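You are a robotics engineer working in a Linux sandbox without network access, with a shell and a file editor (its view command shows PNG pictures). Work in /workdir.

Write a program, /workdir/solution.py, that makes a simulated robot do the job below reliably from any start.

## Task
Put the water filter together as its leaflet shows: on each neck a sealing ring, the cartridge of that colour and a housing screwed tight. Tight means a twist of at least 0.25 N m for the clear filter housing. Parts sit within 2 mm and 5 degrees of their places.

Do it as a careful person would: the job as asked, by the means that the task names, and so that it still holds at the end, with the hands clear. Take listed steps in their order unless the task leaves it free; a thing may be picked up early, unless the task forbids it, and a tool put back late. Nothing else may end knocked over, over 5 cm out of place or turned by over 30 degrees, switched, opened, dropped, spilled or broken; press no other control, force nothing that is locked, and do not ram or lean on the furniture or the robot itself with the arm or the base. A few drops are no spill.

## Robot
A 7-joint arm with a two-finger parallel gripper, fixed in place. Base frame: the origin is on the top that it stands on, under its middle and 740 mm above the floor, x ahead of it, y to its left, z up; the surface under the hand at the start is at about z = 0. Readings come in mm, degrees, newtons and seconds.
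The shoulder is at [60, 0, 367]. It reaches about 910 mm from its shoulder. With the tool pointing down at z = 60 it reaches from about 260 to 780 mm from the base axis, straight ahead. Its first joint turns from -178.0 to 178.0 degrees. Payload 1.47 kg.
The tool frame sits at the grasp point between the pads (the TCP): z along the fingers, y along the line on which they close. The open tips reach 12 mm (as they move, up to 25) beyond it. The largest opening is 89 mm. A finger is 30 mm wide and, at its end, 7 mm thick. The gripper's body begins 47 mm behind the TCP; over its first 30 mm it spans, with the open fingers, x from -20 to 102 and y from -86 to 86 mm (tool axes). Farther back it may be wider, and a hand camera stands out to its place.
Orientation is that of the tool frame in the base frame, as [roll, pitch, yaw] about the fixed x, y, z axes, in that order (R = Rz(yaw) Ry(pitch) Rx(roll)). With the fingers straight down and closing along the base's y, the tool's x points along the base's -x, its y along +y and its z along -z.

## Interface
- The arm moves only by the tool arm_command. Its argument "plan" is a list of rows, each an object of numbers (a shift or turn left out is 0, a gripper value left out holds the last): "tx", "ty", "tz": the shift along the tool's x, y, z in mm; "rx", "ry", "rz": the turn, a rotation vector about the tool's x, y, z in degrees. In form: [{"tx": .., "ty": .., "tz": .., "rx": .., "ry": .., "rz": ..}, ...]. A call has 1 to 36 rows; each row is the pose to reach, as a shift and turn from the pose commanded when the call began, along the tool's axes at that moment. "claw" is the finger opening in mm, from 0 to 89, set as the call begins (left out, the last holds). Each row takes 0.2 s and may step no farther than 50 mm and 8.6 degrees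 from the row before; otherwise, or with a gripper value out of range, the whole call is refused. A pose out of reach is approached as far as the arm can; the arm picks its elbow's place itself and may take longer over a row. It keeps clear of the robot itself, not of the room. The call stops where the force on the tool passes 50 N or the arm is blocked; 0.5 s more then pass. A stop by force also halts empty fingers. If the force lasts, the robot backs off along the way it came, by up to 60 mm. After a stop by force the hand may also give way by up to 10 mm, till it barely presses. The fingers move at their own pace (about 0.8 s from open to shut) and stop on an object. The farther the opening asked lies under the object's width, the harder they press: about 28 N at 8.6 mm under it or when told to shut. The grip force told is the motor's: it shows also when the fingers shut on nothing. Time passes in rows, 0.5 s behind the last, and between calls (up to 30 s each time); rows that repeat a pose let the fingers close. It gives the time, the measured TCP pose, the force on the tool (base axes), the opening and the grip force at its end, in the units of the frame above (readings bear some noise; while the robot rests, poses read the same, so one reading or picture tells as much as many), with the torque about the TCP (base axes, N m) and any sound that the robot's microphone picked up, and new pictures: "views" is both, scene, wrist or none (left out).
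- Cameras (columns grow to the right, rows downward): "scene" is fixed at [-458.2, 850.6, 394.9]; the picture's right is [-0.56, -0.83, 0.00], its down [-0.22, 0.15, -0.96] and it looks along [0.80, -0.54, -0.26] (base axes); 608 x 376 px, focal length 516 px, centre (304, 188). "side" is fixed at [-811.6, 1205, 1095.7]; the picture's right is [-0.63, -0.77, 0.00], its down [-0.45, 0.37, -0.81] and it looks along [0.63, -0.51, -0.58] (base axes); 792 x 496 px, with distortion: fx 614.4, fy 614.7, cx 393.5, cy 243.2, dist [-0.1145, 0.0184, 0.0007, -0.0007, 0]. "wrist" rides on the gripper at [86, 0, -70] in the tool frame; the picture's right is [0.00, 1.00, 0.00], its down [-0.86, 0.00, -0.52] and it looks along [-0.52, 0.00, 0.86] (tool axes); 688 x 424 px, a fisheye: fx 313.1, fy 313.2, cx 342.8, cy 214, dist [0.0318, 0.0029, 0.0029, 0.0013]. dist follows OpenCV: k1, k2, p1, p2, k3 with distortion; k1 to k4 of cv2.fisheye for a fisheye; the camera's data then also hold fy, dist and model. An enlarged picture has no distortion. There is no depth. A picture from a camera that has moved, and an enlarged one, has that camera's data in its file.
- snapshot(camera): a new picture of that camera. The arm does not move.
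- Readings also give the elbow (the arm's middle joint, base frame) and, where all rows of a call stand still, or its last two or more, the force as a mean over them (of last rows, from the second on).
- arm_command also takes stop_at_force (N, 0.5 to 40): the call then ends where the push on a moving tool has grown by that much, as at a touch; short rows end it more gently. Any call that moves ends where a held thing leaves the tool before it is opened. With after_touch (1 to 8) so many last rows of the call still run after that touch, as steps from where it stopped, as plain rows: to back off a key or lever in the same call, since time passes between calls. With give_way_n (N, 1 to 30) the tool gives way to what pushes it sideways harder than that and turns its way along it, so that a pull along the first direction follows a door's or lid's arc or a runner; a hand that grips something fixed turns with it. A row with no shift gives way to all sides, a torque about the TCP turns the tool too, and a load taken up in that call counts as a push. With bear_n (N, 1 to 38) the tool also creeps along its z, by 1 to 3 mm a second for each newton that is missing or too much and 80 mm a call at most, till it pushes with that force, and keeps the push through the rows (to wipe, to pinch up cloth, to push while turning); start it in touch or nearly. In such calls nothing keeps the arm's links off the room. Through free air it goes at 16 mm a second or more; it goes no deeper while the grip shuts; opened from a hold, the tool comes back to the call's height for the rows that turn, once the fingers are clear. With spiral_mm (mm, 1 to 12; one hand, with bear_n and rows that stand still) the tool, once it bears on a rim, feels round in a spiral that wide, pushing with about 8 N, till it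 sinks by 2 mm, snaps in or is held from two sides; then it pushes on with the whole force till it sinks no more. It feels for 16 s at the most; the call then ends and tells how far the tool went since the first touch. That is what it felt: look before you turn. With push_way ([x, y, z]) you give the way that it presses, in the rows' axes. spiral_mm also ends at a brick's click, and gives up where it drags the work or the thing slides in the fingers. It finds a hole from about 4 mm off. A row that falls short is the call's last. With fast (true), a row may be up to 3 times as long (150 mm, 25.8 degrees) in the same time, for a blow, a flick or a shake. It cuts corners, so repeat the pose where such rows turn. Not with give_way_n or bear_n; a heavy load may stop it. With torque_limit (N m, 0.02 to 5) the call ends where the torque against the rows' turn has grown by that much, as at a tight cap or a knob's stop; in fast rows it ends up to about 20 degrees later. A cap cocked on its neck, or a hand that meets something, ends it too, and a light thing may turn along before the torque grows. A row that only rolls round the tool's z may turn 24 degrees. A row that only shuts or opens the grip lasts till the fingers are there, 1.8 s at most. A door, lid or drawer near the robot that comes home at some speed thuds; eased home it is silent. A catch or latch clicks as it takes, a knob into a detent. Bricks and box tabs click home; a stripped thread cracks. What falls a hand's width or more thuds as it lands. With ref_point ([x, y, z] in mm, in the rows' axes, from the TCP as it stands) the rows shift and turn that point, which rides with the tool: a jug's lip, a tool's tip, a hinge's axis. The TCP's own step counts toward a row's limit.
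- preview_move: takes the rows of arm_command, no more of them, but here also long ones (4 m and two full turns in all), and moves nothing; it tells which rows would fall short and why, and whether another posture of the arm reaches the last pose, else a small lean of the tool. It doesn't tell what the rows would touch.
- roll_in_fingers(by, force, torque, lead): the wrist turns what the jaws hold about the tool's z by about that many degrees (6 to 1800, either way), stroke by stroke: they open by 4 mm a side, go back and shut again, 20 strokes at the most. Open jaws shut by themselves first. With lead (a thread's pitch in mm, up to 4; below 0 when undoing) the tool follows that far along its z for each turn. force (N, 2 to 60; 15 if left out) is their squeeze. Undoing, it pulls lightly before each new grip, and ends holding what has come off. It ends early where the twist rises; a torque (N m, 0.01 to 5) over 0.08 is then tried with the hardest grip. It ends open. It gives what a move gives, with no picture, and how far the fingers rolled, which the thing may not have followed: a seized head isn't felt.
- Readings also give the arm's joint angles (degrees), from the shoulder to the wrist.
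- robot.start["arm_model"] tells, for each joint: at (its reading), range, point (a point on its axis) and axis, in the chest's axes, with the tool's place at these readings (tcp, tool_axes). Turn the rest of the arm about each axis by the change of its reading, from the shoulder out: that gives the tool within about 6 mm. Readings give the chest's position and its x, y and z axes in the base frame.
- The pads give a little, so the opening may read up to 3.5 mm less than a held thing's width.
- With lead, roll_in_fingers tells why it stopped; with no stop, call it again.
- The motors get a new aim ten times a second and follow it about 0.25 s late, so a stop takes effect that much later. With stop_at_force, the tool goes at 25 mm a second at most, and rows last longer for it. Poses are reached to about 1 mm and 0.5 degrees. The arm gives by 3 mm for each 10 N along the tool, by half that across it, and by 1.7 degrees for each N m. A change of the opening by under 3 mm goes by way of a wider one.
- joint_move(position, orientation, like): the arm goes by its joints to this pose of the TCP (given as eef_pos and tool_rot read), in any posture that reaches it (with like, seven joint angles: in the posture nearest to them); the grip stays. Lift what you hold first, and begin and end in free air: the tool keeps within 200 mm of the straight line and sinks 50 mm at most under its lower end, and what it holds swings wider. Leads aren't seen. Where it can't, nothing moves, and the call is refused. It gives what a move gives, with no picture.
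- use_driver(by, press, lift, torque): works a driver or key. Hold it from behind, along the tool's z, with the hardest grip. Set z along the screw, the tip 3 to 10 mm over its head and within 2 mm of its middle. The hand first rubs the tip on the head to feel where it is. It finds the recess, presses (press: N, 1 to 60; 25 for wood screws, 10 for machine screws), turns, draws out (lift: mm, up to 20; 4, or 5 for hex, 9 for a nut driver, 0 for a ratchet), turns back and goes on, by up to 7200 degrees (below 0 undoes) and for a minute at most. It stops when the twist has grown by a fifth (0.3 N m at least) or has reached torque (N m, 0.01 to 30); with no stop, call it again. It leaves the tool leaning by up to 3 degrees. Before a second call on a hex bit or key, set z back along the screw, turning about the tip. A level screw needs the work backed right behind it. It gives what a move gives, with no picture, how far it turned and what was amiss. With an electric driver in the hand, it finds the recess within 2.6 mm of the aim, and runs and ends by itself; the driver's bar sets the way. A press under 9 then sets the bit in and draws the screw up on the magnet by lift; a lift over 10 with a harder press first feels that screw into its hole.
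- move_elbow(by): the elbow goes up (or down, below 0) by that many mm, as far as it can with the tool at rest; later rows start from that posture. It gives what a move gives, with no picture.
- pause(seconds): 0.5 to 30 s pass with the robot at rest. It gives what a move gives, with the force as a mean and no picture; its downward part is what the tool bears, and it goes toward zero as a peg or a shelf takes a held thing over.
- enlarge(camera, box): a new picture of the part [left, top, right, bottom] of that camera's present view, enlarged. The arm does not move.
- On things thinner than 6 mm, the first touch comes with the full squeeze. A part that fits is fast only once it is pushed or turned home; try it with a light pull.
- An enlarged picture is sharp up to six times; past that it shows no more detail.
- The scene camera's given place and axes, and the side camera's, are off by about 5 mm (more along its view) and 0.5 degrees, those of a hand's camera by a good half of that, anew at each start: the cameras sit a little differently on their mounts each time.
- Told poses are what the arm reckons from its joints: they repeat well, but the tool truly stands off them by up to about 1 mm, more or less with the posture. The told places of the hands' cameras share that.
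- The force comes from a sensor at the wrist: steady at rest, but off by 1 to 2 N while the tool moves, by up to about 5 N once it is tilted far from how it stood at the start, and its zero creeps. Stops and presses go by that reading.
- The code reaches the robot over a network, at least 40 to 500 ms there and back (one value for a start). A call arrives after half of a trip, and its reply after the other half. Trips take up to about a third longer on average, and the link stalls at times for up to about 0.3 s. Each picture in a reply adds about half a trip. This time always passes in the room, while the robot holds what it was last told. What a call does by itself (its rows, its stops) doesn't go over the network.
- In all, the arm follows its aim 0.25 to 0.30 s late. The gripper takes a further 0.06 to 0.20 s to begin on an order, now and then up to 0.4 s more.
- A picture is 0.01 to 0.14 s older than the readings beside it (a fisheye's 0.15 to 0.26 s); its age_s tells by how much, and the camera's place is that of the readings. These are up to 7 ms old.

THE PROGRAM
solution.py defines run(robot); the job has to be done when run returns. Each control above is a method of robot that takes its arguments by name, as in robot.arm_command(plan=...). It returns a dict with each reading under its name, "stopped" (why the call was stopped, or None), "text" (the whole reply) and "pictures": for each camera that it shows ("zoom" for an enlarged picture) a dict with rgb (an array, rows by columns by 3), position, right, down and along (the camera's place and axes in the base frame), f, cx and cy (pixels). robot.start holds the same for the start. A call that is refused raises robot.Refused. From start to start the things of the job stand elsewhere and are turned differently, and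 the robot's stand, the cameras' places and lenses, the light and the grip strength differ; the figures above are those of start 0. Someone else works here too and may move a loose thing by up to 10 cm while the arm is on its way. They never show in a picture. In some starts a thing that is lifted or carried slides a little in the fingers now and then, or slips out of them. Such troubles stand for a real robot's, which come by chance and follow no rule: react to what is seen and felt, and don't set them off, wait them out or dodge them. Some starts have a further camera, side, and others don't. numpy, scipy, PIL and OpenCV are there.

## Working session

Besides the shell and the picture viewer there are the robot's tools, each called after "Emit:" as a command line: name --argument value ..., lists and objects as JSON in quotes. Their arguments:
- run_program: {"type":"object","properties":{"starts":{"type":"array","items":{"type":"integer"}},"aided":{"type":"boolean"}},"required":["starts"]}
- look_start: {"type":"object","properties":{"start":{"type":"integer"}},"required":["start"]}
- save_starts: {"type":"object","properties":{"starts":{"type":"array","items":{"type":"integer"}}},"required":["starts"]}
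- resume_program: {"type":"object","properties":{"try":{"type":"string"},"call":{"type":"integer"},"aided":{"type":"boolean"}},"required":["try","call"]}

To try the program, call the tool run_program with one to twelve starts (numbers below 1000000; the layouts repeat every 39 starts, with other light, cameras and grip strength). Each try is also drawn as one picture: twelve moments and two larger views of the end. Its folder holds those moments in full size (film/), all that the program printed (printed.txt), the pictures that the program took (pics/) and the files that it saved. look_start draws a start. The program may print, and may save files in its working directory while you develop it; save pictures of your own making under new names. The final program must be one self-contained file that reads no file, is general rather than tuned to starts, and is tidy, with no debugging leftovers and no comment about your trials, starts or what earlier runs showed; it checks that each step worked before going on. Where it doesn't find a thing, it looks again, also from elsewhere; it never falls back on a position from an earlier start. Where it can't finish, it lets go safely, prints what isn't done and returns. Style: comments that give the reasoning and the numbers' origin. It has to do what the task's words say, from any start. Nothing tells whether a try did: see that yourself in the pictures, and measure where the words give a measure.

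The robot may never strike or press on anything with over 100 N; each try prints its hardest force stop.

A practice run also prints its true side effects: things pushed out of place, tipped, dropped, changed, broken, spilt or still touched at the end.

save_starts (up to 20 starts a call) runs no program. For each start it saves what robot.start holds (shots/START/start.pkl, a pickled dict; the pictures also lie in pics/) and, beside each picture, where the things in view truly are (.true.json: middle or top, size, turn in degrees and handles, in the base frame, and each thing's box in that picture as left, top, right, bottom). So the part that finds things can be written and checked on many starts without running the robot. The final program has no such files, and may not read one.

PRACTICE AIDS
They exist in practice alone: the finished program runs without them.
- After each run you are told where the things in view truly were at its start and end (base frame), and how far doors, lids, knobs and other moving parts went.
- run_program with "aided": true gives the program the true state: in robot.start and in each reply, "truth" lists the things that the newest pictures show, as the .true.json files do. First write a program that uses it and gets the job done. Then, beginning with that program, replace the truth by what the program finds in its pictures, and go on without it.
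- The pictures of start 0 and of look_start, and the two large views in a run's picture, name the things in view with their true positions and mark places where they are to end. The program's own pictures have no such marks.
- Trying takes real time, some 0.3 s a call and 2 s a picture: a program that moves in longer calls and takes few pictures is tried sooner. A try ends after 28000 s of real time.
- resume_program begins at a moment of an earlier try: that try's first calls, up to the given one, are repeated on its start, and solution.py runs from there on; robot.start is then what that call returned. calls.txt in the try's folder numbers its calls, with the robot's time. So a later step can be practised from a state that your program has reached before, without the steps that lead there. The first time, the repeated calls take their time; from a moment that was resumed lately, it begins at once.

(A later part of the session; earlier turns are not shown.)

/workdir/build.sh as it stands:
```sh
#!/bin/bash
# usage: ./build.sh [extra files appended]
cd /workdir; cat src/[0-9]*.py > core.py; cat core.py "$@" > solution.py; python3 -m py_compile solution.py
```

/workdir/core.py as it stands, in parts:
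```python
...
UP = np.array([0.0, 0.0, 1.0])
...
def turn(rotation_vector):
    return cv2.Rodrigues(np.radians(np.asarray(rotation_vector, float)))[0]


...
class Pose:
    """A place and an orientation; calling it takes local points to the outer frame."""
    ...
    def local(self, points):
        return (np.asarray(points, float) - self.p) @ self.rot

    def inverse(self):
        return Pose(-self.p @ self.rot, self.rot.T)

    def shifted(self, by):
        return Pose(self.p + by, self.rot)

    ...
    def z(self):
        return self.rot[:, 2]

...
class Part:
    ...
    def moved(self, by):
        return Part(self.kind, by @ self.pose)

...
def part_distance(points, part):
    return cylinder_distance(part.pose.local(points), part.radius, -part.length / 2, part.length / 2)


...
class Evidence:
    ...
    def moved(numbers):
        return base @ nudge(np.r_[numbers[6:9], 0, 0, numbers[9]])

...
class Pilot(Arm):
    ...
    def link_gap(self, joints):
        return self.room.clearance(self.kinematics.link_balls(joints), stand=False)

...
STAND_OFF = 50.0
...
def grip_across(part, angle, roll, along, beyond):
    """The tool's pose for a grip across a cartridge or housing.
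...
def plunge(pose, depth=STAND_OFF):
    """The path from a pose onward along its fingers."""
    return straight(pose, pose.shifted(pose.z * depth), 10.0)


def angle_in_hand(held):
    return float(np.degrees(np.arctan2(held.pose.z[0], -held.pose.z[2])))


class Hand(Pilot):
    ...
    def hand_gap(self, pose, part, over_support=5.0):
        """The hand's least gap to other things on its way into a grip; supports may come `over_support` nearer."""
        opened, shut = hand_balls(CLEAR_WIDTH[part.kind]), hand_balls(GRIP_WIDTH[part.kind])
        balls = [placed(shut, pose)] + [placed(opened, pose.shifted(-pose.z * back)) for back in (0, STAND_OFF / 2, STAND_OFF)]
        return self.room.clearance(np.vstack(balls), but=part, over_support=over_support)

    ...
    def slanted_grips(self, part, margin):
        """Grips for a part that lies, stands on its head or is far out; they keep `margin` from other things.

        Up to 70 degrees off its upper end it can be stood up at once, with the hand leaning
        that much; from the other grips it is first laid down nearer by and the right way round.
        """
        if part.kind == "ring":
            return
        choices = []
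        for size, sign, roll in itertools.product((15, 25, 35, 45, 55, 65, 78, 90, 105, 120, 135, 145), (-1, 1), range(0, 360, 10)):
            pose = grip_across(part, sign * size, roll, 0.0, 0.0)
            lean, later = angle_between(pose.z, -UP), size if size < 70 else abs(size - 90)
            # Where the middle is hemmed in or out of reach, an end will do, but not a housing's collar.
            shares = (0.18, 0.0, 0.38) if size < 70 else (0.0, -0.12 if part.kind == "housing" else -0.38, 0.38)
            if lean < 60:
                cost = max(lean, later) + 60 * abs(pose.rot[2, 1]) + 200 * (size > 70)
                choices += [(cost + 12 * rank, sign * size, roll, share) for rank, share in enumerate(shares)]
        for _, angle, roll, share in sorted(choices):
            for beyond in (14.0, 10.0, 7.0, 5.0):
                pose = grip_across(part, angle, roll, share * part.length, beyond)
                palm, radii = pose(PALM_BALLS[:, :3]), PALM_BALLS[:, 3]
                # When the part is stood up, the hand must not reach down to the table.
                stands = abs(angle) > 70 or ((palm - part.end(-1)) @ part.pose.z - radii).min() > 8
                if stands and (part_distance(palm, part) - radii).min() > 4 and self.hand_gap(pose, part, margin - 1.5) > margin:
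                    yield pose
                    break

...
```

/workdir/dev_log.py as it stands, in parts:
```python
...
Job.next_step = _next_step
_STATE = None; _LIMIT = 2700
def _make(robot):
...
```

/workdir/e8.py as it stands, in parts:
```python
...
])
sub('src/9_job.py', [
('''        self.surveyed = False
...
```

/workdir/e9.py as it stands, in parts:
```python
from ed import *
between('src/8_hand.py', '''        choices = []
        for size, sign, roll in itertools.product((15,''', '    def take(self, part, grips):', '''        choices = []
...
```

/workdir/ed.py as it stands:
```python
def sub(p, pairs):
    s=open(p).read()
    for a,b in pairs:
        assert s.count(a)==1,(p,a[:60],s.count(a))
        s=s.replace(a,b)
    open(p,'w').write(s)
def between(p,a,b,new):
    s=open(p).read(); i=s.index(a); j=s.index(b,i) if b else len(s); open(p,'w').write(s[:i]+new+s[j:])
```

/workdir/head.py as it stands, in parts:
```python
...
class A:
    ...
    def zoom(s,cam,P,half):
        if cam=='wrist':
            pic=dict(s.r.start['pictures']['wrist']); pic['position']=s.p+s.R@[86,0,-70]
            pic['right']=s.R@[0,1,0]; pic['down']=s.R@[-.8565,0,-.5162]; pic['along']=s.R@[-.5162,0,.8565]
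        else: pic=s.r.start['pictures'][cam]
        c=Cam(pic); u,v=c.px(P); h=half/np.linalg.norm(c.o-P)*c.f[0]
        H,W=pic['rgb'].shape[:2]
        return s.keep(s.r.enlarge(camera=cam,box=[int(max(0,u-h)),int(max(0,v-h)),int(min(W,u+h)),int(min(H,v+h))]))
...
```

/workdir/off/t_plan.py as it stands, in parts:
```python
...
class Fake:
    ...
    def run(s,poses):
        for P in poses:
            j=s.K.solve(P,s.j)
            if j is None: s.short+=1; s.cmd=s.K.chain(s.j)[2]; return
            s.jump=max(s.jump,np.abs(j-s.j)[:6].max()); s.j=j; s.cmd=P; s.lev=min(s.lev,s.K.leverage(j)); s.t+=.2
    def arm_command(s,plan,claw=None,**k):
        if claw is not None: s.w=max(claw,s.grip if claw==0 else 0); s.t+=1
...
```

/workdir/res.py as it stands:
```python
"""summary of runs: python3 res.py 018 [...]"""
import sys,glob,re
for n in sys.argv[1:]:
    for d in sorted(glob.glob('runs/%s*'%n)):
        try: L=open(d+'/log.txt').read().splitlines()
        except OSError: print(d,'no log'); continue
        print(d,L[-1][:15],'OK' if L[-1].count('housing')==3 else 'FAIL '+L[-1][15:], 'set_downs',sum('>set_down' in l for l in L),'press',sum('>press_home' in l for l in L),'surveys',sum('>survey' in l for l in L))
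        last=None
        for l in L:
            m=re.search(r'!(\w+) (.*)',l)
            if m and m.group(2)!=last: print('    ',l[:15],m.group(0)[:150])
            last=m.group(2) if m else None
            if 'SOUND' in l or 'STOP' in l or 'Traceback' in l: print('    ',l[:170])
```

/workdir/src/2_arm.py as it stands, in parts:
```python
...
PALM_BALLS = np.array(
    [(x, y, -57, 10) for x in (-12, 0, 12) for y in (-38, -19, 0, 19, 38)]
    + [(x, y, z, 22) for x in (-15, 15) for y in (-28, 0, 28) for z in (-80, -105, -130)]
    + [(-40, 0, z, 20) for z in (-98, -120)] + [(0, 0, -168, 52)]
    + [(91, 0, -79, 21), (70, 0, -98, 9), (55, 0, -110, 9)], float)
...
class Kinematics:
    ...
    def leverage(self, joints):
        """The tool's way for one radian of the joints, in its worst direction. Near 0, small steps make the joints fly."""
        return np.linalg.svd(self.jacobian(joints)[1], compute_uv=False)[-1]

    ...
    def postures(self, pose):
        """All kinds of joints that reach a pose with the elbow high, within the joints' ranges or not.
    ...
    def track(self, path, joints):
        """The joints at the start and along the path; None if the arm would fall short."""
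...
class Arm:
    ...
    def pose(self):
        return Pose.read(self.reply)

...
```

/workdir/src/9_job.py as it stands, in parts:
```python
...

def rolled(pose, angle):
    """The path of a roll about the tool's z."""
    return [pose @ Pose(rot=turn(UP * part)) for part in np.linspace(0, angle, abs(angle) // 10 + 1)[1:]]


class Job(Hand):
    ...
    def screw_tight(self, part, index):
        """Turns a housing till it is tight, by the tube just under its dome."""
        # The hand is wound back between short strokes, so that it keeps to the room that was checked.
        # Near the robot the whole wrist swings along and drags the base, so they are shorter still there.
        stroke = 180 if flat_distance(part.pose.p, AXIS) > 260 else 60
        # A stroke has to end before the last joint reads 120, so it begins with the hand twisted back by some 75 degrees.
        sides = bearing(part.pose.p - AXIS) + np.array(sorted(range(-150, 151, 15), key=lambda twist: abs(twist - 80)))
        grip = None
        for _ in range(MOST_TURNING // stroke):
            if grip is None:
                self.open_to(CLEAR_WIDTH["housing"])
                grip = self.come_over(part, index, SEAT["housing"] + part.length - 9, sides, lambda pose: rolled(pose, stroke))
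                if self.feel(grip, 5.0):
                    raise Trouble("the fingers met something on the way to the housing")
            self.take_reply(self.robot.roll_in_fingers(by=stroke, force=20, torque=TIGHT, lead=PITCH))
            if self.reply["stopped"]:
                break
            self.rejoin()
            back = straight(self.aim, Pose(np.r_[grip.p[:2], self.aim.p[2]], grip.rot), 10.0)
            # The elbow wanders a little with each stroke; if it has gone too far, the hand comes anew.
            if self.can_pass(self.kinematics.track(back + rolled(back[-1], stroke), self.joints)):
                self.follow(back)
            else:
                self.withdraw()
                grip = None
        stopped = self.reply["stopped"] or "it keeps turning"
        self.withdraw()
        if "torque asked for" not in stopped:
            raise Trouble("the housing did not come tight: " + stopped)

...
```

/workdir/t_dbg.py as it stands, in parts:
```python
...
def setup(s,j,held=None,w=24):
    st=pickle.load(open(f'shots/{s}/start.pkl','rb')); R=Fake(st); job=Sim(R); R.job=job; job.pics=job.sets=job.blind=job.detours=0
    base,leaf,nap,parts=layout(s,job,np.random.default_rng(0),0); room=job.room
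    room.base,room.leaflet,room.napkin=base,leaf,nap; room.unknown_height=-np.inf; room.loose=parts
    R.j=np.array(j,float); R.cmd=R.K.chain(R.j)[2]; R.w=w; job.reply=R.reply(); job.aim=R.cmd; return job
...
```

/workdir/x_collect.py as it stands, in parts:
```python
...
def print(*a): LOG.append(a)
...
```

```bash
cd /workdir && export OMP_NUM_THREADS=1 OPENBLAS_NUM_THREADS=1 && cat > t_x.py <<'EOF'
from t_dbg import *
for s in (28,):
    job=setup(s,[-30,30,0,100,0,50,0],w=62); room=job.room; K=job.kinematics
    w=max([p for p in room.loose if p.kind=='housing'],key=lambda p:p.pose.p[0]); print(w.pose.p,w.pose.z*57,room.board.local(w.pose.p), room.leaflet.local(w.pose.p))
    g=list(job.slanted_grips(w,6.5)); print(len(g))
    for p in g:
        a=p.shifted(-p.z*STAND_OFF); P=list(K.postures(a)); Q=list(K.postures(p))
        if P:
            T=K.track(plunge(a),P[0])
            print(p.p,p.z*57,round(angle_in_hand(w.moved(p.inverse()))),P[0],round(K.leverage(P[0])),None if T is None else (T[-1],round(min(K.leverage(j) for j in T)),round(min(job.link_gap(j) for j in T))),Q[:1])
    for ang in (120,135,145):
      for share in (0,-.12):
        for beyond in (14,7):
            p=grip_across(w,ang,0,share*102,beyond); palm, radii = p(PALM_BALLS[:, :3]), PALM_BALLS[:, 3]
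            Q=list(K.postures(p))[:1]
            print(ang,share,beyond,p.p,round((part_distance(palm, w) - radii).min()),round(job.hand_gap(p,w)),Q,[round(K.leverage(q)) for q in Q])
    for o in room.loose: print(o.kind,o.pose.p)
EOF
timeout 300 python3 t_x.py | head -60
```

```text
[ 768. -473.   25.] [ 51. -26.   0.] [-453.  194.   25.] [-503.   10.   25.]
217
[ 764. -471.   33.] [ 25. -13. -49.] 120 [-34.  83.  -1.  37.   9.  31. -13.] 25 None []
[ 765. -470.   33.] [ 22. -21. -49.] 120 [-33.  81.  -0.  41. -12.  28.   1.] 33 None []
[ 754. -464.   33.] [ 22. -21. -49.] 120 [-33.  75.  -0.  51. -14.  23.   3.] 49 None []
[ 763. -465.   38.] [ 18. -28. -46.] 120 [-32.  79.   2.  44. -36.  29.  17.] 39 None []
[ 752. -460.   38.] [ 18. -28. -46.] 120 [-32.  74.   1.  53. -39.  26.  21.] 50 None []
[ 795. -485.   34.] [ 33. -25. -40.] 135 [-34.  87.  -1.  40. -14.   7.   3.] 37 None []
[ 793. -481.   37.] [ 30. -31. -38.] 135 [-34.  85.  -1.  40. -50.  11.  31.] 34 None []
120 0 14 [ 764. -471.   33.] 16 12 [] []
120 0 7 [ 761. -469.   39.] 22 14 [] []
120 -0.12 14 [ 753. -465.   33.] 16 5 [] []
120 -0.12 7 [ 750. -464.   39.] 23 4 [] []
135 0 14 [ 762. -470.   31.] 3 -15 [] []
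135 0 7 [ 758. -468.   36.] 10 -17 [array([-33.,  95.,  -1.,  28.,  23.,  13., -26.])] [13]
135 -0.12 14 [ 751. -465.   31.] 11 -19 [array([-33.,  91.,   0.,  37.,  28.,   8., -32.])] [30]
135 -0.12 7 [ 747. -462.   36.] 18 -19 [array([-32.,  87.,  -0.,  43.,  35.,   6., -38.])] [37]
145 0 14 [ 761. -470.   30.] 0 -39 [] []
145 0 7 [ 756. -467.   34.] 7 -35 [array([-31.,  98.,   5.,  26.,  52.,   2., -59.])] [13]
145 -0.12 14 [ 751. -464.   30.] 10 -39 [array([-30.,  96.,   2.,  29.,  70.,   1., -74.])] [17]
145 -0.12 7 [ 745. -462.   34.] 17 -35 [array([-33.,  92.,  12.,  34.,  73.,  -2., -86.])] [19]
ring [ 530. -184.   22.]
ring [ 530. -279.   22.]
ring [ 530. -374.   22.]
white [ -34. -343.   52.]
black [ 103. -314.   52.]
orange [   1. -240.   52.]
housing [664. -91.  51.]
housing [ 768. -473.   25.]
housing [ 618. -426.   63.]
```

```bash
cd /workdir && cat > e10.py <<'EOF'
from ed import *
sub('src/8_hand.py', [
('''            # Where the middle is hemmed in or out of reach, an end will do, but not a housing's collar.
            shares = (0.18, 0.0, 0.38) if size < 70 else (0.0, -0.12 if part.kind == "housing" else -0.38, 0.38)
''', '''            # Where the middle is hemmed in or out of reach, an end will do.
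            shares = (0.18, 0.0, 0.38) if size < 70 else (0.0, -0.15, -0.36, 0.36)
'''),
])
EOF
python3 e10.py && ./build.sh && pkill -f t_plan.py; pkill -f t_plan.py; tail -n +35 p2.txt | cut -c1-250; cp core.py t_plan.py off/; cd off; export OMP_NUM_THREADS=1 OPENBLAS_NUM_THREADS=1 && (timeout 500 python3 t_plan.py -v 28 | tail -12 > ../p1.txt 2>&1 & timeout 250 python3 t_plan.py 5 20 31 14 > ../p2.txt 2>&1; wait); cat ../p1.txt ../p2.txt | cut -c1-200
```

```text
17 2 t755 calls 228 pics 59 sets 3 blind 0 detours 6 hops 18/0 ref 0/0 lev 27 jump 12 short 0 cpu 29 
18 2 t1019 calls 346 pics 59 sets 3 blind 0 detours 21 hops 74/29 ref 10/1 lev 34 jump 12 short 0 cpu 71 
   took housing [ 618. -426.   63.] angle 0 [-27.  67. -21.  53.  21.  63. -53.]
fit housing 2
     travel take None hops 0 [-54.  71.  29.  55. -11.  35. -38.] 0.0s
   took housing [ 768. -473.   25.] angle 120 [-40.  86.  13.  39. -12.  26.  -6.]
   set housing [ 415. -364.   38.] [-49.  29.   0.] [-29.  69. -25.  52.  16.  91. 161.]
     travel take None hops 0 [-53.  20.   6. 120.  -3.  40. -43.] 0.0s
     travel take [ 370. -338.   86.] hops 2 [-84.  34.  28. 151.  -6. -32. -28.] 1.5s
   took housing [ 415. -364.   38.] angle -55 [-77.  45.  24. 143.  -3. -35. -31.]
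   set housing [ 395. -364.   63.] [ 0.  0. 57.] [-136.   92.   69.  156.   18.  -55.   71.]
     travel face [ 393. -357.  188.] hops 3 [-46.  15.  -1. 123.   0.  42.  30.] 1.5s
   took housing [ 395. -364.   63.] angle 0 [-54.  27.   7. 123.  -6.  30. -41.]
28 0 t734 calls 215 pics 55 sets 2 blind 0 detours 6 hops 18/5 ref 3/0 lev 29 jump 11 short 0 cpu 26 
5 0 t772 calls 226 pics 59 sets 3 blind 0 detours 5 hops 13/6 ref 0/0 lev 31 jump 12 short 0 cpu 27 
20 0 t708 calls 202 pics 55 sets 2 blind 0 detours 4 hops 11/6 ref 1/0 lev 24 jump 12 short 0 cpu 26 
31 0 t770 calls 226 pics 63 sets 4 blind 0 detours 4 hops 12/4 ref 12/0 lev 27 jump 11 short 0 cpu 25 
14 0 t691 calls 198 pics 51 sets 1 blind 0 detours 4 hops 12/3 ref 10/0 lev 31 jump 12 short 0 cpu 22 
```

```bash
cd /workdir && ./build.sh dev_log.py && rm -rf src_032 && cp -r src src_032 && cp core.py t_plan.py off/ && cd off && export OMP_NUM_THREADS=1 OPENBLAS_NUM_THREADS=1 && (nohup sh -c 'for i in $(seq 19 38); do timeout 400 python3 t_plan.py -r 2 $i || echo TIMEOUT $i; done; for i in $(seq 0 38); do timeout 400 python3 t_plan.py -r 4 $i || echo TIMEOUT $i; done' > ../p1.txt 2>&1 &) ; (nohup sh -c 'for i in $(seq 0 38); do timeout 400 python3 t_plan.py -r 1 $i || echo TIMEOUT $i; done' > ../p2.txt 2>&1 &)
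```

```text
(no output)
```

Emit:
run_program --starts '[67,91]'

```text
start 67: the program ran to its end; ended at 899 s after 364 calls; force stops 0; side effects: none; picture: runs/033_start67/film.png
truly, at the start (base frame, mm): red sealing ring middle [530.0, -184.0, 22.0], turned 0.0 degrees; white filter cartridge middle [-34.0, -343.0, 52.0], turned -14.0 degrees; red sealing ring middle [530.0, -279.0, 22.0], turned 0.0 degrees; black filter cartridge middle [103.0, -314.0, 52.0], turned -17.0 degrees; red sealing ring middle [530.0, -374.0, 22.0], turned 0.0 degrees; orange filter cartridge middle [1.0, -240.0, 52.0], turned -175.0 degrees; clear filter housing middle [664.0, -91.0, 51.0], turned 3.0 degrees; clear filter housing middle [768.0, -473.0, 25.0], turned -117.0 degrees; clear filter housing middle [618.0, -426.0, 63.0], turned -25.0 degrees; filter base middle [300.0, -213.0, 79.0], turned -180.0 degrees
truly, at the end (base frame, mm): red sealing ring middle [416.0, -218.0, 42.0], turned -177.0 degrees; white filter cartridge middle [416.0, -219.0, 80.0], turned 136.0 degrees; red sealing ring middle [330.0, -219.0, 42.0], turned -180.0 degrees; black filter cartridge middle [331.0, -219.0, 80.0], turned -159.0 degrees; red sealing ring middle [245.0, -219.0, 42.0], turned -179.0 degrees; orange filter cartridge middle [245.0, -219.0, 80.0], turned -41.0 degrees; clear filter housing middle [415.0, -219.0, 95.0], turned 137.0 degrees; clear filter housing middle [245.0, -219.0, 95.0], turned -48.0 degrees; clear filter housing middle [330.0, -219.0, 95.0], turned 141.0 degrees; filter base middle [300.0, -213.0, 79.0], turned -180.0 degrees; green parts board middle [315.0, -279.0, 10.0], turned 180.0 degrees; filter leaflet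 middle [310.0, -572.0, 133.0], turned -180.0 degrees
The filter is put together.

start 91: the program ran to its end; ended at 1376 s after 686 calls; force stops 0; side effects: none; picture: runs/033_start91/film.png
truly, at the start (base frame, mm): red sealing ring middle [293.0, 32.0, 22.0], turned 45.0 degrees; white filter cartridge middle [-71.0, -395.0, 52.0], turned -125.0 degrees; red sealing ring middle [360.0, -35.0, 22.0], turned 45.0 degrees; black filter cartridge middle [95.0, -334.0, 52.0], turned 52.0 degrees; red sealing ring middle [427.0, -102.0, 22.0], turned 45.0 degrees; orange filter cartridge middle [256.0, -293.0, 52.0], turned -53.0 degrees; clear filter housing middle [350.0, 128.0, 63.0], turned -114.0 degrees; clear filter housing middle [611.0, -133.0, 25.0], turned -133.0 degrees; clear filter housing middle [312.0, -198.0, 63.0], turned -33.0 degrees; filter leaflet middle [370.0, -409.0, 133.0], turned -132.0 degrees; green parts board middle [208.0, -187.0, 10.0], turned -135.0 degrees; filter base middle [151.0, -150.0, 79.0], turned -135.0 degrees
truly, at the end (base frame, mm): red sealing ring middle [112.0, -187.0, 42.0], turned 131.0 degrees; white filter cartridge middle [228.0, -61.0, 80.0], turned -162.0 degrees; red sealing ring middle [228.0, -61.0, 42.0], turned 32.0 degrees; black filter cartridge middle [170.0, -124.0, 80.0], turned 83.0 degrees; red sealing ring middle [171.0, -124.0, 42.0], turned -42.0 degrees; orange filter cartridge middle [112.0, -187.0, 80.0], turned -130.0 degrees; clear filter housing middle [170.0, -124.0, 95.0], turned -17.0 degrees; clear filter housing middle [112.0, -186.0, 95.0], turned -33.0 degrees; clear filter housing middle [228.0, -61.0, 95.0], turned 117.0 degrees; filter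 base middle [145.0, -142.0, 79.0], turned -133.0 degrees; green parts board middle [208.0, -187.0, 10.0], turned -135.0 degrees; filter leaflet middle [370.0, -409.0, 133.0], turned -132.0 degrees
Looking again, because the ring has shifted in the fingers
The filter is put together.
```

```bash
cd /workdir; python3 res.py 033 | head -40; grep -h "FAIL\|TIMEOUT\|Trace" p1.txt p2.txt | cut -c1-330; wc -l p1.txt p2.txt; grep -B14 -A25 "!measure_held\|!align" runs/033_start91/log.txt | cut -c1-200 | head -70
```

```text
runs/033_start67  364   899 1551 OK set_downs 2 press 0 surveys 1
runs/033_start91  611  1376 2590 OK set_downs 3 press 0 surveys 2
       66   100  188 !align Trouble('the ring has shifted in the fingers')
       69   107  203 !set_down Trouble('the ring has shifted in the fingers')
3 4 t700 calls 203 pics 51 sets 2 blind 2 detours 5 hops 16/11 ref 9/1 lev 23 jump 13 short 0 cpu 29  FAIL[white 0: the camera can't get to the white cartridge (array([ 315., -344.,   52.]), array([ 0.,  0., 57.]), 428)]
5 4 t655 calls 213 pics 61 sets 4 blind 0 detours 6 hops 20/10 ref 1/0 lev 30 jump 16 short 0 cpu 30  FAIL[housing 2: there is no way to grip the housing (array([ 784., -527.,   26.]), array([57.,  3.,  0.]), 896)]
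  50 p1.txt
  39 p2.txt
  89 total
  66   100  187    fit_part  -> (ring@[238.6 -68.1  66.3]/[ -4. -15.  55.], 0.29)
  66   100  187    fit_part  -> (ring@[237.8 -71.6  70.1]/[ 3. 10. 56.], 0.32)
  66   100  187    fit_part  -> (ring@[239.  -66.3  68.8]/[ -5. -18.  54.], 0.32)
  66   100  187    fit_part  -> (ring@[237.6 -72.8  70. ]/[ 5. 18. 54.], 0.34)
  66   100  187    fit_part  -> (ring@[236.6 -76.2  85.8]/[-2. -6. 57.], 0.15)
  66   100  187    fit_part  -> (ring@[237.5 -72.5  86.4]/[ -4. -14.  55.], 0.16)
  66   100  187    fit_part  -> (ring@[236.4 -76.3  89.9]/[ 2. 10. 56.], 0.18)
  66   100  187    fit_part  -> (ring@[237.9 -71.1  87.7]/[ -4. -16.  55.], 0.25)
  66   100  187    fit_part  -> (ring@[235.4 -79.7  90. ]/[ 5. 17. 54.], 0.23)
  66   100  187    fit_part  -> (ring@[237.2 -73.   59.1]/[ -3. -12.  56.], 0.27)
  66   100  187    fit_part  -> (ring@[238.3 -68.6  63.9]/[ -4. -13.  56.], 0.28)
  66   100  188    fit_part  -> (ring@[236.8 -75.7  63.1]/[ 2.  9. 57.], 0.34)
  66   100  188    fit_part  -> (ring@[239.  -66.6  62.5]/[ -7. -24.  52.], 0.36)
  66   100  188    fit_part  -> (ring@[236.7 -75.4  64.5]/[ 5. 19. 54.], 0.41)
  66   100  188   !align Trouble('the ring has shifted in the fingers')
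  66   100  188  !place Trouble('the ring has shifted in the fingers')
  66   100  188 !fit Trouble('the ring has shifted in the fingers')
  66   100  188 >let_go ()
  66   100  188  >set_down ()
  68   107  199   travel  -> P[311.4 277.9  45. ]/y150.0/l0 | P[311.8 277.4  43.6]/y149.8/l0 w5.5 F [0.  0.4 0.1] J [  81.   48.  -46.  120. -120.  -39.   23.] None
  69   107  202   pic enlarge
  69   107  202   fit_part  -> (ring@[301.3 258.6  20.9]/[-0.  0. 57.], 0.13)
  69   107  202   fit_part  -> (ring@[300.5 259.2  22. ]/[10. -5. 56.], 0.16)
  69   107  202   fit_part  -> (ring@[302.1 257.9  22.9]/[-6.  4. 57.], 0.20)
  69   107  202   fit_part  -> (ring@[298.6 260.3  20. ]/[ 19. -10.  53.], 0.21)
  69   107  202   fit_part  -> (ring@[306.1 255.9  22.6]/[-16.  10.  54.], 0.20)
  69   107  202   fit_part  -> (ring@[295.6 261.3  17.7]/[ 0. -0. 57.], 0.34)
  69   107  202   fit_part  -> (ring@[295.8 261.8  10.5]/[14. -8. 55.], 0.28)
  69   107  202   fit_part  -> (ring@[298.9 259.7  14.5]/[-6.  4. 57.], 0.25)
  69   107  203   fit_part  -> (ring@[294.7 262.4  12.6]/[16. -9. 54.], 0.25)
  69   107  203   fit_part  -> (ring@[299.  259.7  16.1]/[-14.   8.  55.], 0.32)
  69   107  203   fit_part  -> (ring@[303.8 257.3  30.9]/[ 2. -1. 57.], 0.13)
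  69   107  203   fit_part  -> (ring@[300.7 259.   30.5]/[11. -6. 56.], 0.17)
  69   107  203   fit_part  -> (ring@[305.  256.5  32.3]/[-5.  3. 57.], 0.23)
  69   107  203   fit_part  -> (ring@[298.1 260.5  31. ]/[ 18. -10.  54.], 0.23)
  69   107  203   fit_part  -> (ring@[308.5 254.4  32.4]/[-16.   9.  54.], 0.37)
  69   107  203   fit_part  -> (ring@[298.8 259.7   5.8]/[12. -7. 56.], 0.29)
  69   107  203   fit_part  -> (ring@[296.4 261.1   8.9]/[13. -7. 55.], 0.30)
  69   107  203   fit_part  -> (ring@[300.5 258.6  10.4]/[-5.  3. 57.], 0.31)
  69   107  203   fit_part  -> (ring@[294.8 262.3   6.8]/[ 21. -12.  52.], 0.44)
```

View /workdir/runs/033_start91/film.png

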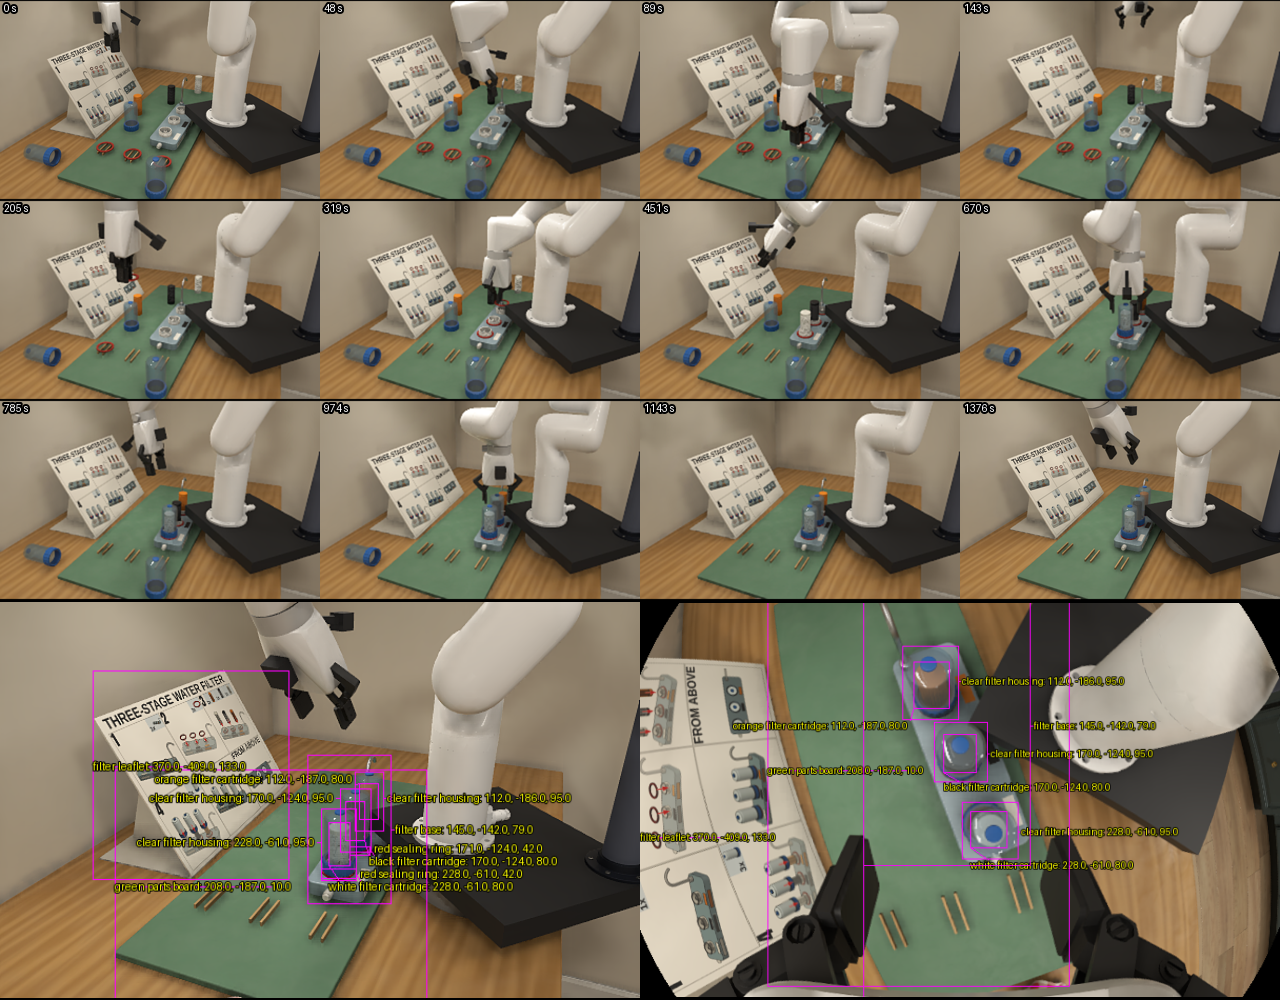

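```bash
cd /workdir && grep -v "fit_part" runs/033_start91/log.txt | sed -n '/>fit (ring, 0)/,/>survey/p' | head -48 | cut -c1-200; ls runs/033_start91/pics | grep zoom | head -14 | tr '\n' ' '
```

```text
  38    44   79 >fit (ring, 0)
  38    44   79  >examine (ring@[294.4  32.4  19.5]/[ 0. -2. 57.])
  40    53   88   travel  -> P[314.5  17.2 141.8]/y-37.1/l15 | P[314.7  17.  141.3]/y-37.2/l15 w88.8 F [0.  0.2 0. ] J [ 15. -10. -18. 161.   9.  40.  28.] None
  41    53   90   pic enlarge
  43    57   95   travel  -> P[309.6  52.5 141.8]/y52.9/l15 | P[310.4  52.7 142.1]/y52.8/l15 w88.8 F [-0.1  0.2  0.3] J [ 26.  -9.  -9. 161. -15.  41. -23.] None
  44    57   97   pic enlarge
  44    57   97   measure_part (ring@[293.3  32.2  21.5]/[ 0.  0. 57.], 1.00)
  44    57   97  >take (ring@[293.3  32.2  21.5]/[ 0.  0. 57.])
  45    59  100   claw (24.00) -> None | P[310.1  52.6 141.9]/y52.8/l15 w24.0 F [0.2 0.3 0. ] J [ 26.  -9.  -9. 161. -15.  41. -23.] None
  47    63  107   joint_move [270.8  -7.8 220. ] [ -8.  -9.  28. 149. -18.  79. -39.] [ 8.  5. -7.] None None None
  48    65  109   joint_move [211.8   5.9 161. ] [-43.  14.  64. 150. -23.  80. -51.] [ 7.  2. -8.] None None None
  49    66  111   joint_move [229.1  67.2 185.6] [-80.  40. 102. 152. -31.  82. -61.] [ 1.  7. -4.] None None None
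  50    68  112   joint_move [311.7  42.8 310.1] [-116.   63.  138.  154.  -37.   83.  -73.] [-1. -8. -1.] None None None
  52    72  116   travel  -> P[311.7  42.9  94.4]/y120.0/l0 | P[310.8  42.3  94.5]/y119.9/l0 w24.0 F [-0.4  0.6 -0.2] J [-95.  35.  85. 165. -74.  37. -61.] None
  53    72  118   pic enlarge
  55    78  124   feel (P[312.   43.4  43.5]/y120.0/l0) -> True | P[311.7  43.5  45.1]/y120.0/l0 w24.0 F [ 0.  -0.5  1.1] J [-75.  40.  62. 160. -92.  34. -47.] stopped in row 19: the force on the too
  57    80  131   claw (0.00) -> None | P[311.7  43.6  45.2]/y120.0/l0 w11.2 F [-0.1  0.2  0.3] J [-75.  40.  62. 160. -92.  34. -47.] None
  57    80  131  take  -> True
  57    80  131  >place (0)
  59    89  163   joint_move [468.9  78.  149.3] [-66.  20.  71. 147. -64.  23. -34.] [  2. -11.  -1.] None None None
  60    91  168   joint_move [612.3 210.7 346.1] [-24.   5.  40. 126. -67.   7.   0.] [ 0. -9. -5.] None None None
  61    93  172   joint_move [547.9  90.4 192.3] [  1.  12.  -3. 136. -91.  -7.  10.] [7. 7. 2.] None None None
  62    95  177   joint_move [403.1 -15.  104.6] [  26.   19.  -45.  147. -108.  -20.   13.] [  0. -13.  -2.] None None None
  63    97  181   joint_move [257.4 -78.6 126. ] [  52.   27.  -90.  157. -127.  -34.   20.] [-2. -1. -2.] None None None
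  65   100  183   travel  -> P[257.6 -79.2 100.9]/y75.0/l0 | P[257.8 -79.3 100.6]/y75.1/l0 w5.5 F [-0.3  0.1 -0.2] J [  40.   25.  -78.  159. -121.  -29.   13.] None
  65   100  183   >align (0, 76.00)
  66   100  186    pic enlarge
  66   100  188   !align Trouble('the ring has shifted in the fingers')
  66   100  188  !place Trouble('the ring has shifted in the fingers')
  66   100  188 !fit Trouble('the ring has shifted in the fingers')
  66   100  188 >let_go ()
  66   100  188  >set_down ()
  68   107  199   travel  -> P[311.4 277.9  45. ]/y150.0/l0 | P[311.8 277.4  43.6]/y149.8/l0 w5.5 F [0.  0.4 0.1] J [  81.   48.  -46.  120. -120.  -39.   23.] None
  69   107  202   pic enlarge
  69   107  203  !set_down Trouble('the ring has shifted in the fingers')
  70   110  208  feel (P[311.5 277.8  20.9]/y149.9/l0) -> True | P[312.1 277.6  35.6]/y149.8/l0 w5.2 F [-0.1 -0.1 -0.1] J [  80.   49.  -45.  120. -120.  -38.   22.] stopped in row 5: the force on the
  70   110  208  >release ()
  71   111  210   claw (24.00) -> None | P[312.1 277.7  35.6]/y149.8/l0 w24.0 F [-0.1  0.3 -0.1] J [  80.   49.  -45.  120. -120.  -38.   22.] None
  72   113  212  release  -> ring@[301.3 259.1  12.7]/[ 0.  0. 57.]
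  72   113  212 >survey ()
 114   168  296 >fit (ring, 0)
 114   168  296  >examine (ring@[361.2 -34.7  20. ]/[ 1.  1. 57.])
 116   177  306   travel  -> P[356.7 -29.  144.7]/y-51.6/l0 | P[357.3 -29.1 145.3]/y-51.7/l0 w88.8 F [-0.1  0.   0. ] J [-47. -13.  46. 163.  21.  28.  32.] None
 117   177  307   pic enlarge
 119   181  312   travel  -> P[355.5 -39.3 144.7]/y38.4/l0 | P[355.6 -39.1 144.9]/y38.5/l0 w88.8 F [-0.7  0.1  0.1] J [-34. -11.  30. 164.  12.  27. -54.] None
 120   181  313   pic enlarge
 120   181  314   measure_part (ring@[360.3 -34.7  21.6]/[ 0. -0. 57.], 1.00)
 120   181  314  >take (ring@[360.3 -34.7  21.6]/[ 0. -0. 57.])
044_zoom.json 044_zoom.png 047_zoom.json 047_zoom.png 051_zoom.json 051_zoom.png 055_zoom.json 055_zoom.png 059_zoom.json 059_zoom.png 071_zoom.json 071_zoom.png 088_zoom.json 088_zoom.png 
```

```bash
cd /workdir && ls runs/033_start91/pics/*zoom.png | head -9; python3 - <<'EOF'
import cv2,glob
fs=sorted(glob.glob('/workdir/runs/033_start91/pics/*zoom.png'))[5:8]
ims=[cv2.imread(f) for f in fs]; ims=[cv2.resize(i,(int(i.shape[1]*420/i.shape[0]),420)) for i in ims]
cv2.imwrite('/workdir/m.png',cv2.hconcat(ims))
EOF
```

```text
runs/033_start91/pics/044_zoom.png
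runs/033_start91/pics/047_zoom.png
runs/033_start91/pics/051_zoom.png
runs/033_start91/pics/055_zoom.png
runs/033_start91/pics/059_zoom.png
runs/033_start91/pics/071_zoom.png
runs/033_start91/pics/088_zoom.png
runs/033_start91/pics/092_zoom.png
runs/033_start91/pics/137_zoom.png
```

View /workdir/m.png

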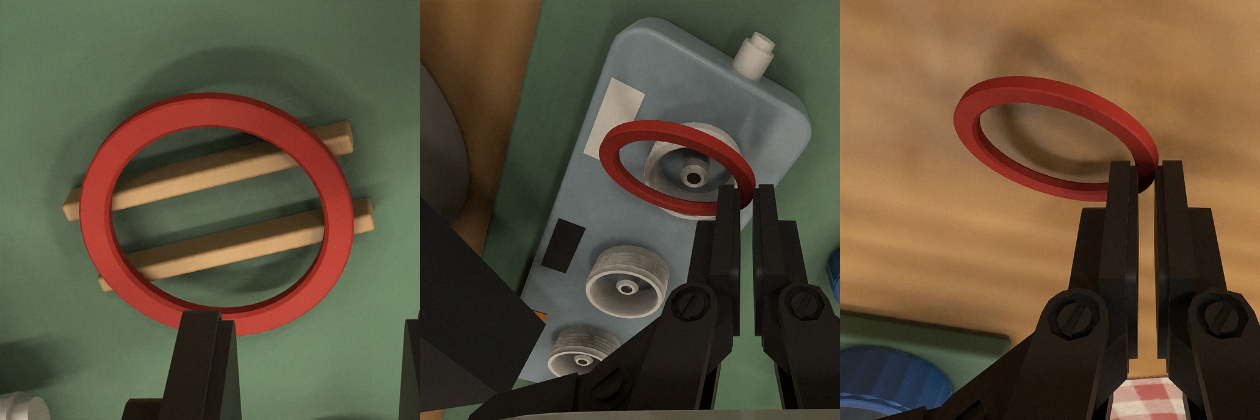

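```bash
cd /workdir && export OMP_NUM_THREADS=1 OPENBLAS_NUM_THREADS=1 && timeout 300 python3 t_plan.py -v -r 4 3 | cut -c1-200 | head -30; awk '{for(i=1;i<=NF;i++) if($i=="lev" && $(i+1)<20) print}' p1.txt p2.txt | cut -c1-150
```

```text
     travel face [ 333. -215.  179.] hops 2 [-38.  -8.  -1. 153.  -0.  35.  91.] 1.2s
fit ring 0
   took ring [ 530. -184.   22.] angle 0 [  3.  38. -23. 122.  32.  26.  45.]
fit ring 1
   took ring [ 530. -279.   22.] angle 0 [-12.  42. -19. 112.  26.  30.  40.]
fit ring 2
   took ring [ 530. -374.   22.] angle 0 [-25.  53. -15.  88.  18.  41.  42.]
     travel carry_to [ 234. -237.  101.] hops 3 [ 40.  26. -80. 160.  60.  30. 114.] 4.9s
fit white 0
     travel take None hops 0 [ -4.  -1. -49. 152. -34.  39. -47.] 0.0s
   took white [ 185. -301.   28.] angle -78 [ -42.   25.  -27.  144.   50.   32. -129.]
   set white [ 295. -344.   28.] [ 0. 57.  0.] [-13.  21. -32. 149.  23.   5.  24.]
     travel take None hops 0 [-13.   3. -38. 152. -47.  18. -85.] 0.0s
   took white [ 295. -344.   28.] angle -45 [ 34.  77. -60. 155. -24. -33. 117.]
     travel set_down [ 304. -338.   99.] hops 6 [-109.   42.   34.  159.  -22.  -45.  142.] 3.2s
   set white [ 315. -344.   52.] [ 0.  0. 57.] [-115.   38.   33.  165.  -28.  -45.  142.]
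     travel face None hops 0 [-115.   38.   33.  165.  -28.  -45.  142.] 1.8s
     travel face None hops 0 [-115.   38.   33.  165.  -28.  -45.  142.] 2.1s
fit black 1
     travel face [ 217. -405.  177.] hops 3 [-67.   8.  -2. 135.   0.  37.  61.] 1.9s
   took black [ 212. -411.   52.] angle 0 [-74.  23.   4. 135.  -4.  22. -42.]
fit orange 2
   took orange [  59. -340.   52.] angle 0 [-116.   12.   22.  155.  -18.   15.  -32.]
     travel carry_to [ 245. -219.  148.] hops 2 [-48. -13.  -2. 166.  -1.  27. -79.] 3.6s
fit housing 0
   took housing [ 434. -347.   63.] angle 0 [-34.  29.  -9. 119.   8.  32.  39.]
fit housing 1
   took housing [ 619. -100.   51.] angle 0 [  6.  40. -17. 104.  18.  38. -57.]
fit housing 2
   took housing [ 604. -456.   51.] angle 0 [-39.  70.  -1.  47.   2.  63. -46.]
0 4 t766 calls 233 pics 55 sets 2 blind 0 detours 7 hops 25/13 ref 8/0 lev 13 jump 27 short 0 cpu 51  J7x2
0 1 t692 calls 206 pics 47 sets 0 blind 0 detours 7 hops 23/11 ref 4/0 lev 16 jump 13 short 0 cpu 40  J7x2
16 1 t1084 calls 350 pics 51 sets 1 blind 0 detours 22 hops 82/38 ref 24/2 lev 14 jump 14 short 0 cpu 77 
32 1 t1072 calls 334 pics 51 sets 1 blind 0 detours 21 hops 68/31 ref 15/1 lev 18 jump 11 short 0 cpu 79 
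```

```bash
cd /workdir && export OMP_NUM_THREADS=1 OPENBLAS_NUM_THREADS=1 && pkill -f "seq 0 38"; pkill -f t_plan.py; python3 - <<'EOF'
from ed import *
sub('t_plan.py',[("s.lev=min(s.lev,s.K.leverage(j)); s.t+=.2","s.lev=min(s.lev,s.K.leverage(j)); s.t+=.2\n            if V and s.K.leverage(j)<19: print('      LOW %.0f'%s.K.leverage(j),[f.name for f in traceback.extract_stack()[3:-2]],P.p,j)")])
EOF
(timeout 300 python3 t_plan.py -v 0 2 | grep "LOW\|^0\|^2" > p1.txt &  timeout 300 python3 t_plan.py -v 16 10 | grep "LOW\|^1" > p2.txt; wait); cat p1.txt p2.txt | cut -c1-230 | awk 'NR%2==0' | head -50
```

```text
0 0 t696 calls 209 pics 47 sets 0 blind 0 detours 7 hops 24/11 ref 7/0 lev 13 jump 18 short 0 cpu 57  J7x2
      LOW 12 ['place', 'carry_to', 'travel', 'travel', 'fly_by_joints', 'go', 'follow', 'send'] [ 384. -370.  397.] [-12. -23. -27. 146.  73.  -6.  92.]
      LOW 13 ['place', 'carry_to', 'travel', 'travel', 'fly_by_joints', 'go', 'follow', 'send'] [ 403. -357.  405.] [-10. -23. -26. 146.  70.  -6. -28.]
16 0 t1101 calls 360 pics 51 sets 1 blind 0 detours 23 hops 91/45 ref 19/2 lev 13 jump 14 short 0 cpu 88 
```

```bash
cd /workdir && cat p1.txt p2.txt | cut -c1-230
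```

```text
      LOW 13 ['screw_tight', 'withdraw', 'follow', 'send'] [219. 330. 157.] [147.  -3. -84. 150.  -6.  31. 110.]
0 0 t696 calls 209 pics 47 sets 0 blind 0 detours 7 hops 24/11 ref 7/0 lev 13 jump 18 short 0 cpu 57  J7x2
      LOW 12 ['place', 'carry_to', 'travel', 'travel', 'fly_by_joints', 'go', 'follow', 'send'] [ 384. -370.  397.] [-12. -23. -27. 146.  73.  -6.  92.]
      LOW 12 ['place', 'carry_to', 'travel', 'travel', 'fly_by_joints', 'go', 'follow', 'send'] [ 384. -370.  397.] [-12. -23. -27. 146.  73.  -6.  92.]
2 0 t1063 calls 348 pics 47 sets 0 blind 0 detours 22 hops 91/39 ref 15/2 lev 12 jump 20 short 0 cpu 76  J7x54
      LOW 13 ['place', 'carry_to', 'travel', 'travel', 'fly_by_joints', 'go', 'follow', 'send'] [ 403. -357.  405.] [-10. -23. -26. 146.  70.  -6. -28.]
      LOW 13 ['place', 'carry_to', 'travel', 'travel', 'fly_by_joints', 'go', 'follow', 'send'] [ 403. -357.  405.] [-10. -23. -26. 146.  70.  -6. -28.]
16 0 t1101 calls 360 pics 51 sets 1 blind 0 detours 23 hops 91/45 ref 19/2 lev 13 jump 14 short 0 cpu 88 
10 0 t691 calls 201 pics 47 sets 0 blind 0 detours 5 hops 16/7 ref 7/1 lev 20 jump 11 short 0 cpu 29 
```

```bash
cd /workdir && cat > e11.py <<'EOF'
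from ed import *
sub('src/9_job.py', [
('''def rolled(pose, angle):
    """The path of a roll about the tool's z."""
    return [pose @ Pose(rot=turn(UP * part)) for part in np.linspace(0, angle, abs(angle) // 10 + 1)[1:]]
''', '''def roll_and_leave(pose, angle):
    """The path of a roll about the tool's z, and of drawing back from there."""
    path = [pose @ Pose(rot=turn(UP * part)) for part in range(10, angle + 1, 10)]
    return path + plunge(path[-1], -STAND_OFF)
'''),
('lambda pose: rolled(pose, stroke))', 'lambda pose: roll_and_leave(pose, stroke))'),
('back + rolled(back[-1], stroke)', 'back + roll_and_leave(back[-1], stroke)'),
])
sub('dev_log.py', [('_LIMIT = 2700', '_LIMIT = 4500')])
EOF
python3 e11.py && ./build.sh dev_log.py && export OMP_NUM_THREADS=1 OPENBLAS_NUM_THREADS=1 && (timeout 300 python3 t_plan.py 0 13 > p1.txt &  timeout 300 python3 t_plan.py 12 21 > p2.txt; wait); cat p1.txt p2.txt | cut -c1-230
```

```text
0 0 t707 calls 212 pics 47 sets 0 blind 0 detours 7 hops 22/11 ref 7/0 lev 32 jump 11 short 0 cpu 56  J7x2
13 0 t1115 calls 366 pics 55 sets 2 blind 0 detours 23 hops 85/36 ref 18/1 lev 29 jump 14 short 0 cpu 82 
12 0 t1047 calls 338 pics 47 sets 0 blind 0 detours 22 hops 82/37 ref 21/1 lev 29 jump 14 short 0 cpu 97  J7x54
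21 0 t1029 calls 319 pics 47 sets 0 blind 0 detours 19 hops 66/30 ref 18/0 lev 31 jump 23 short 0 cpu 75 
```

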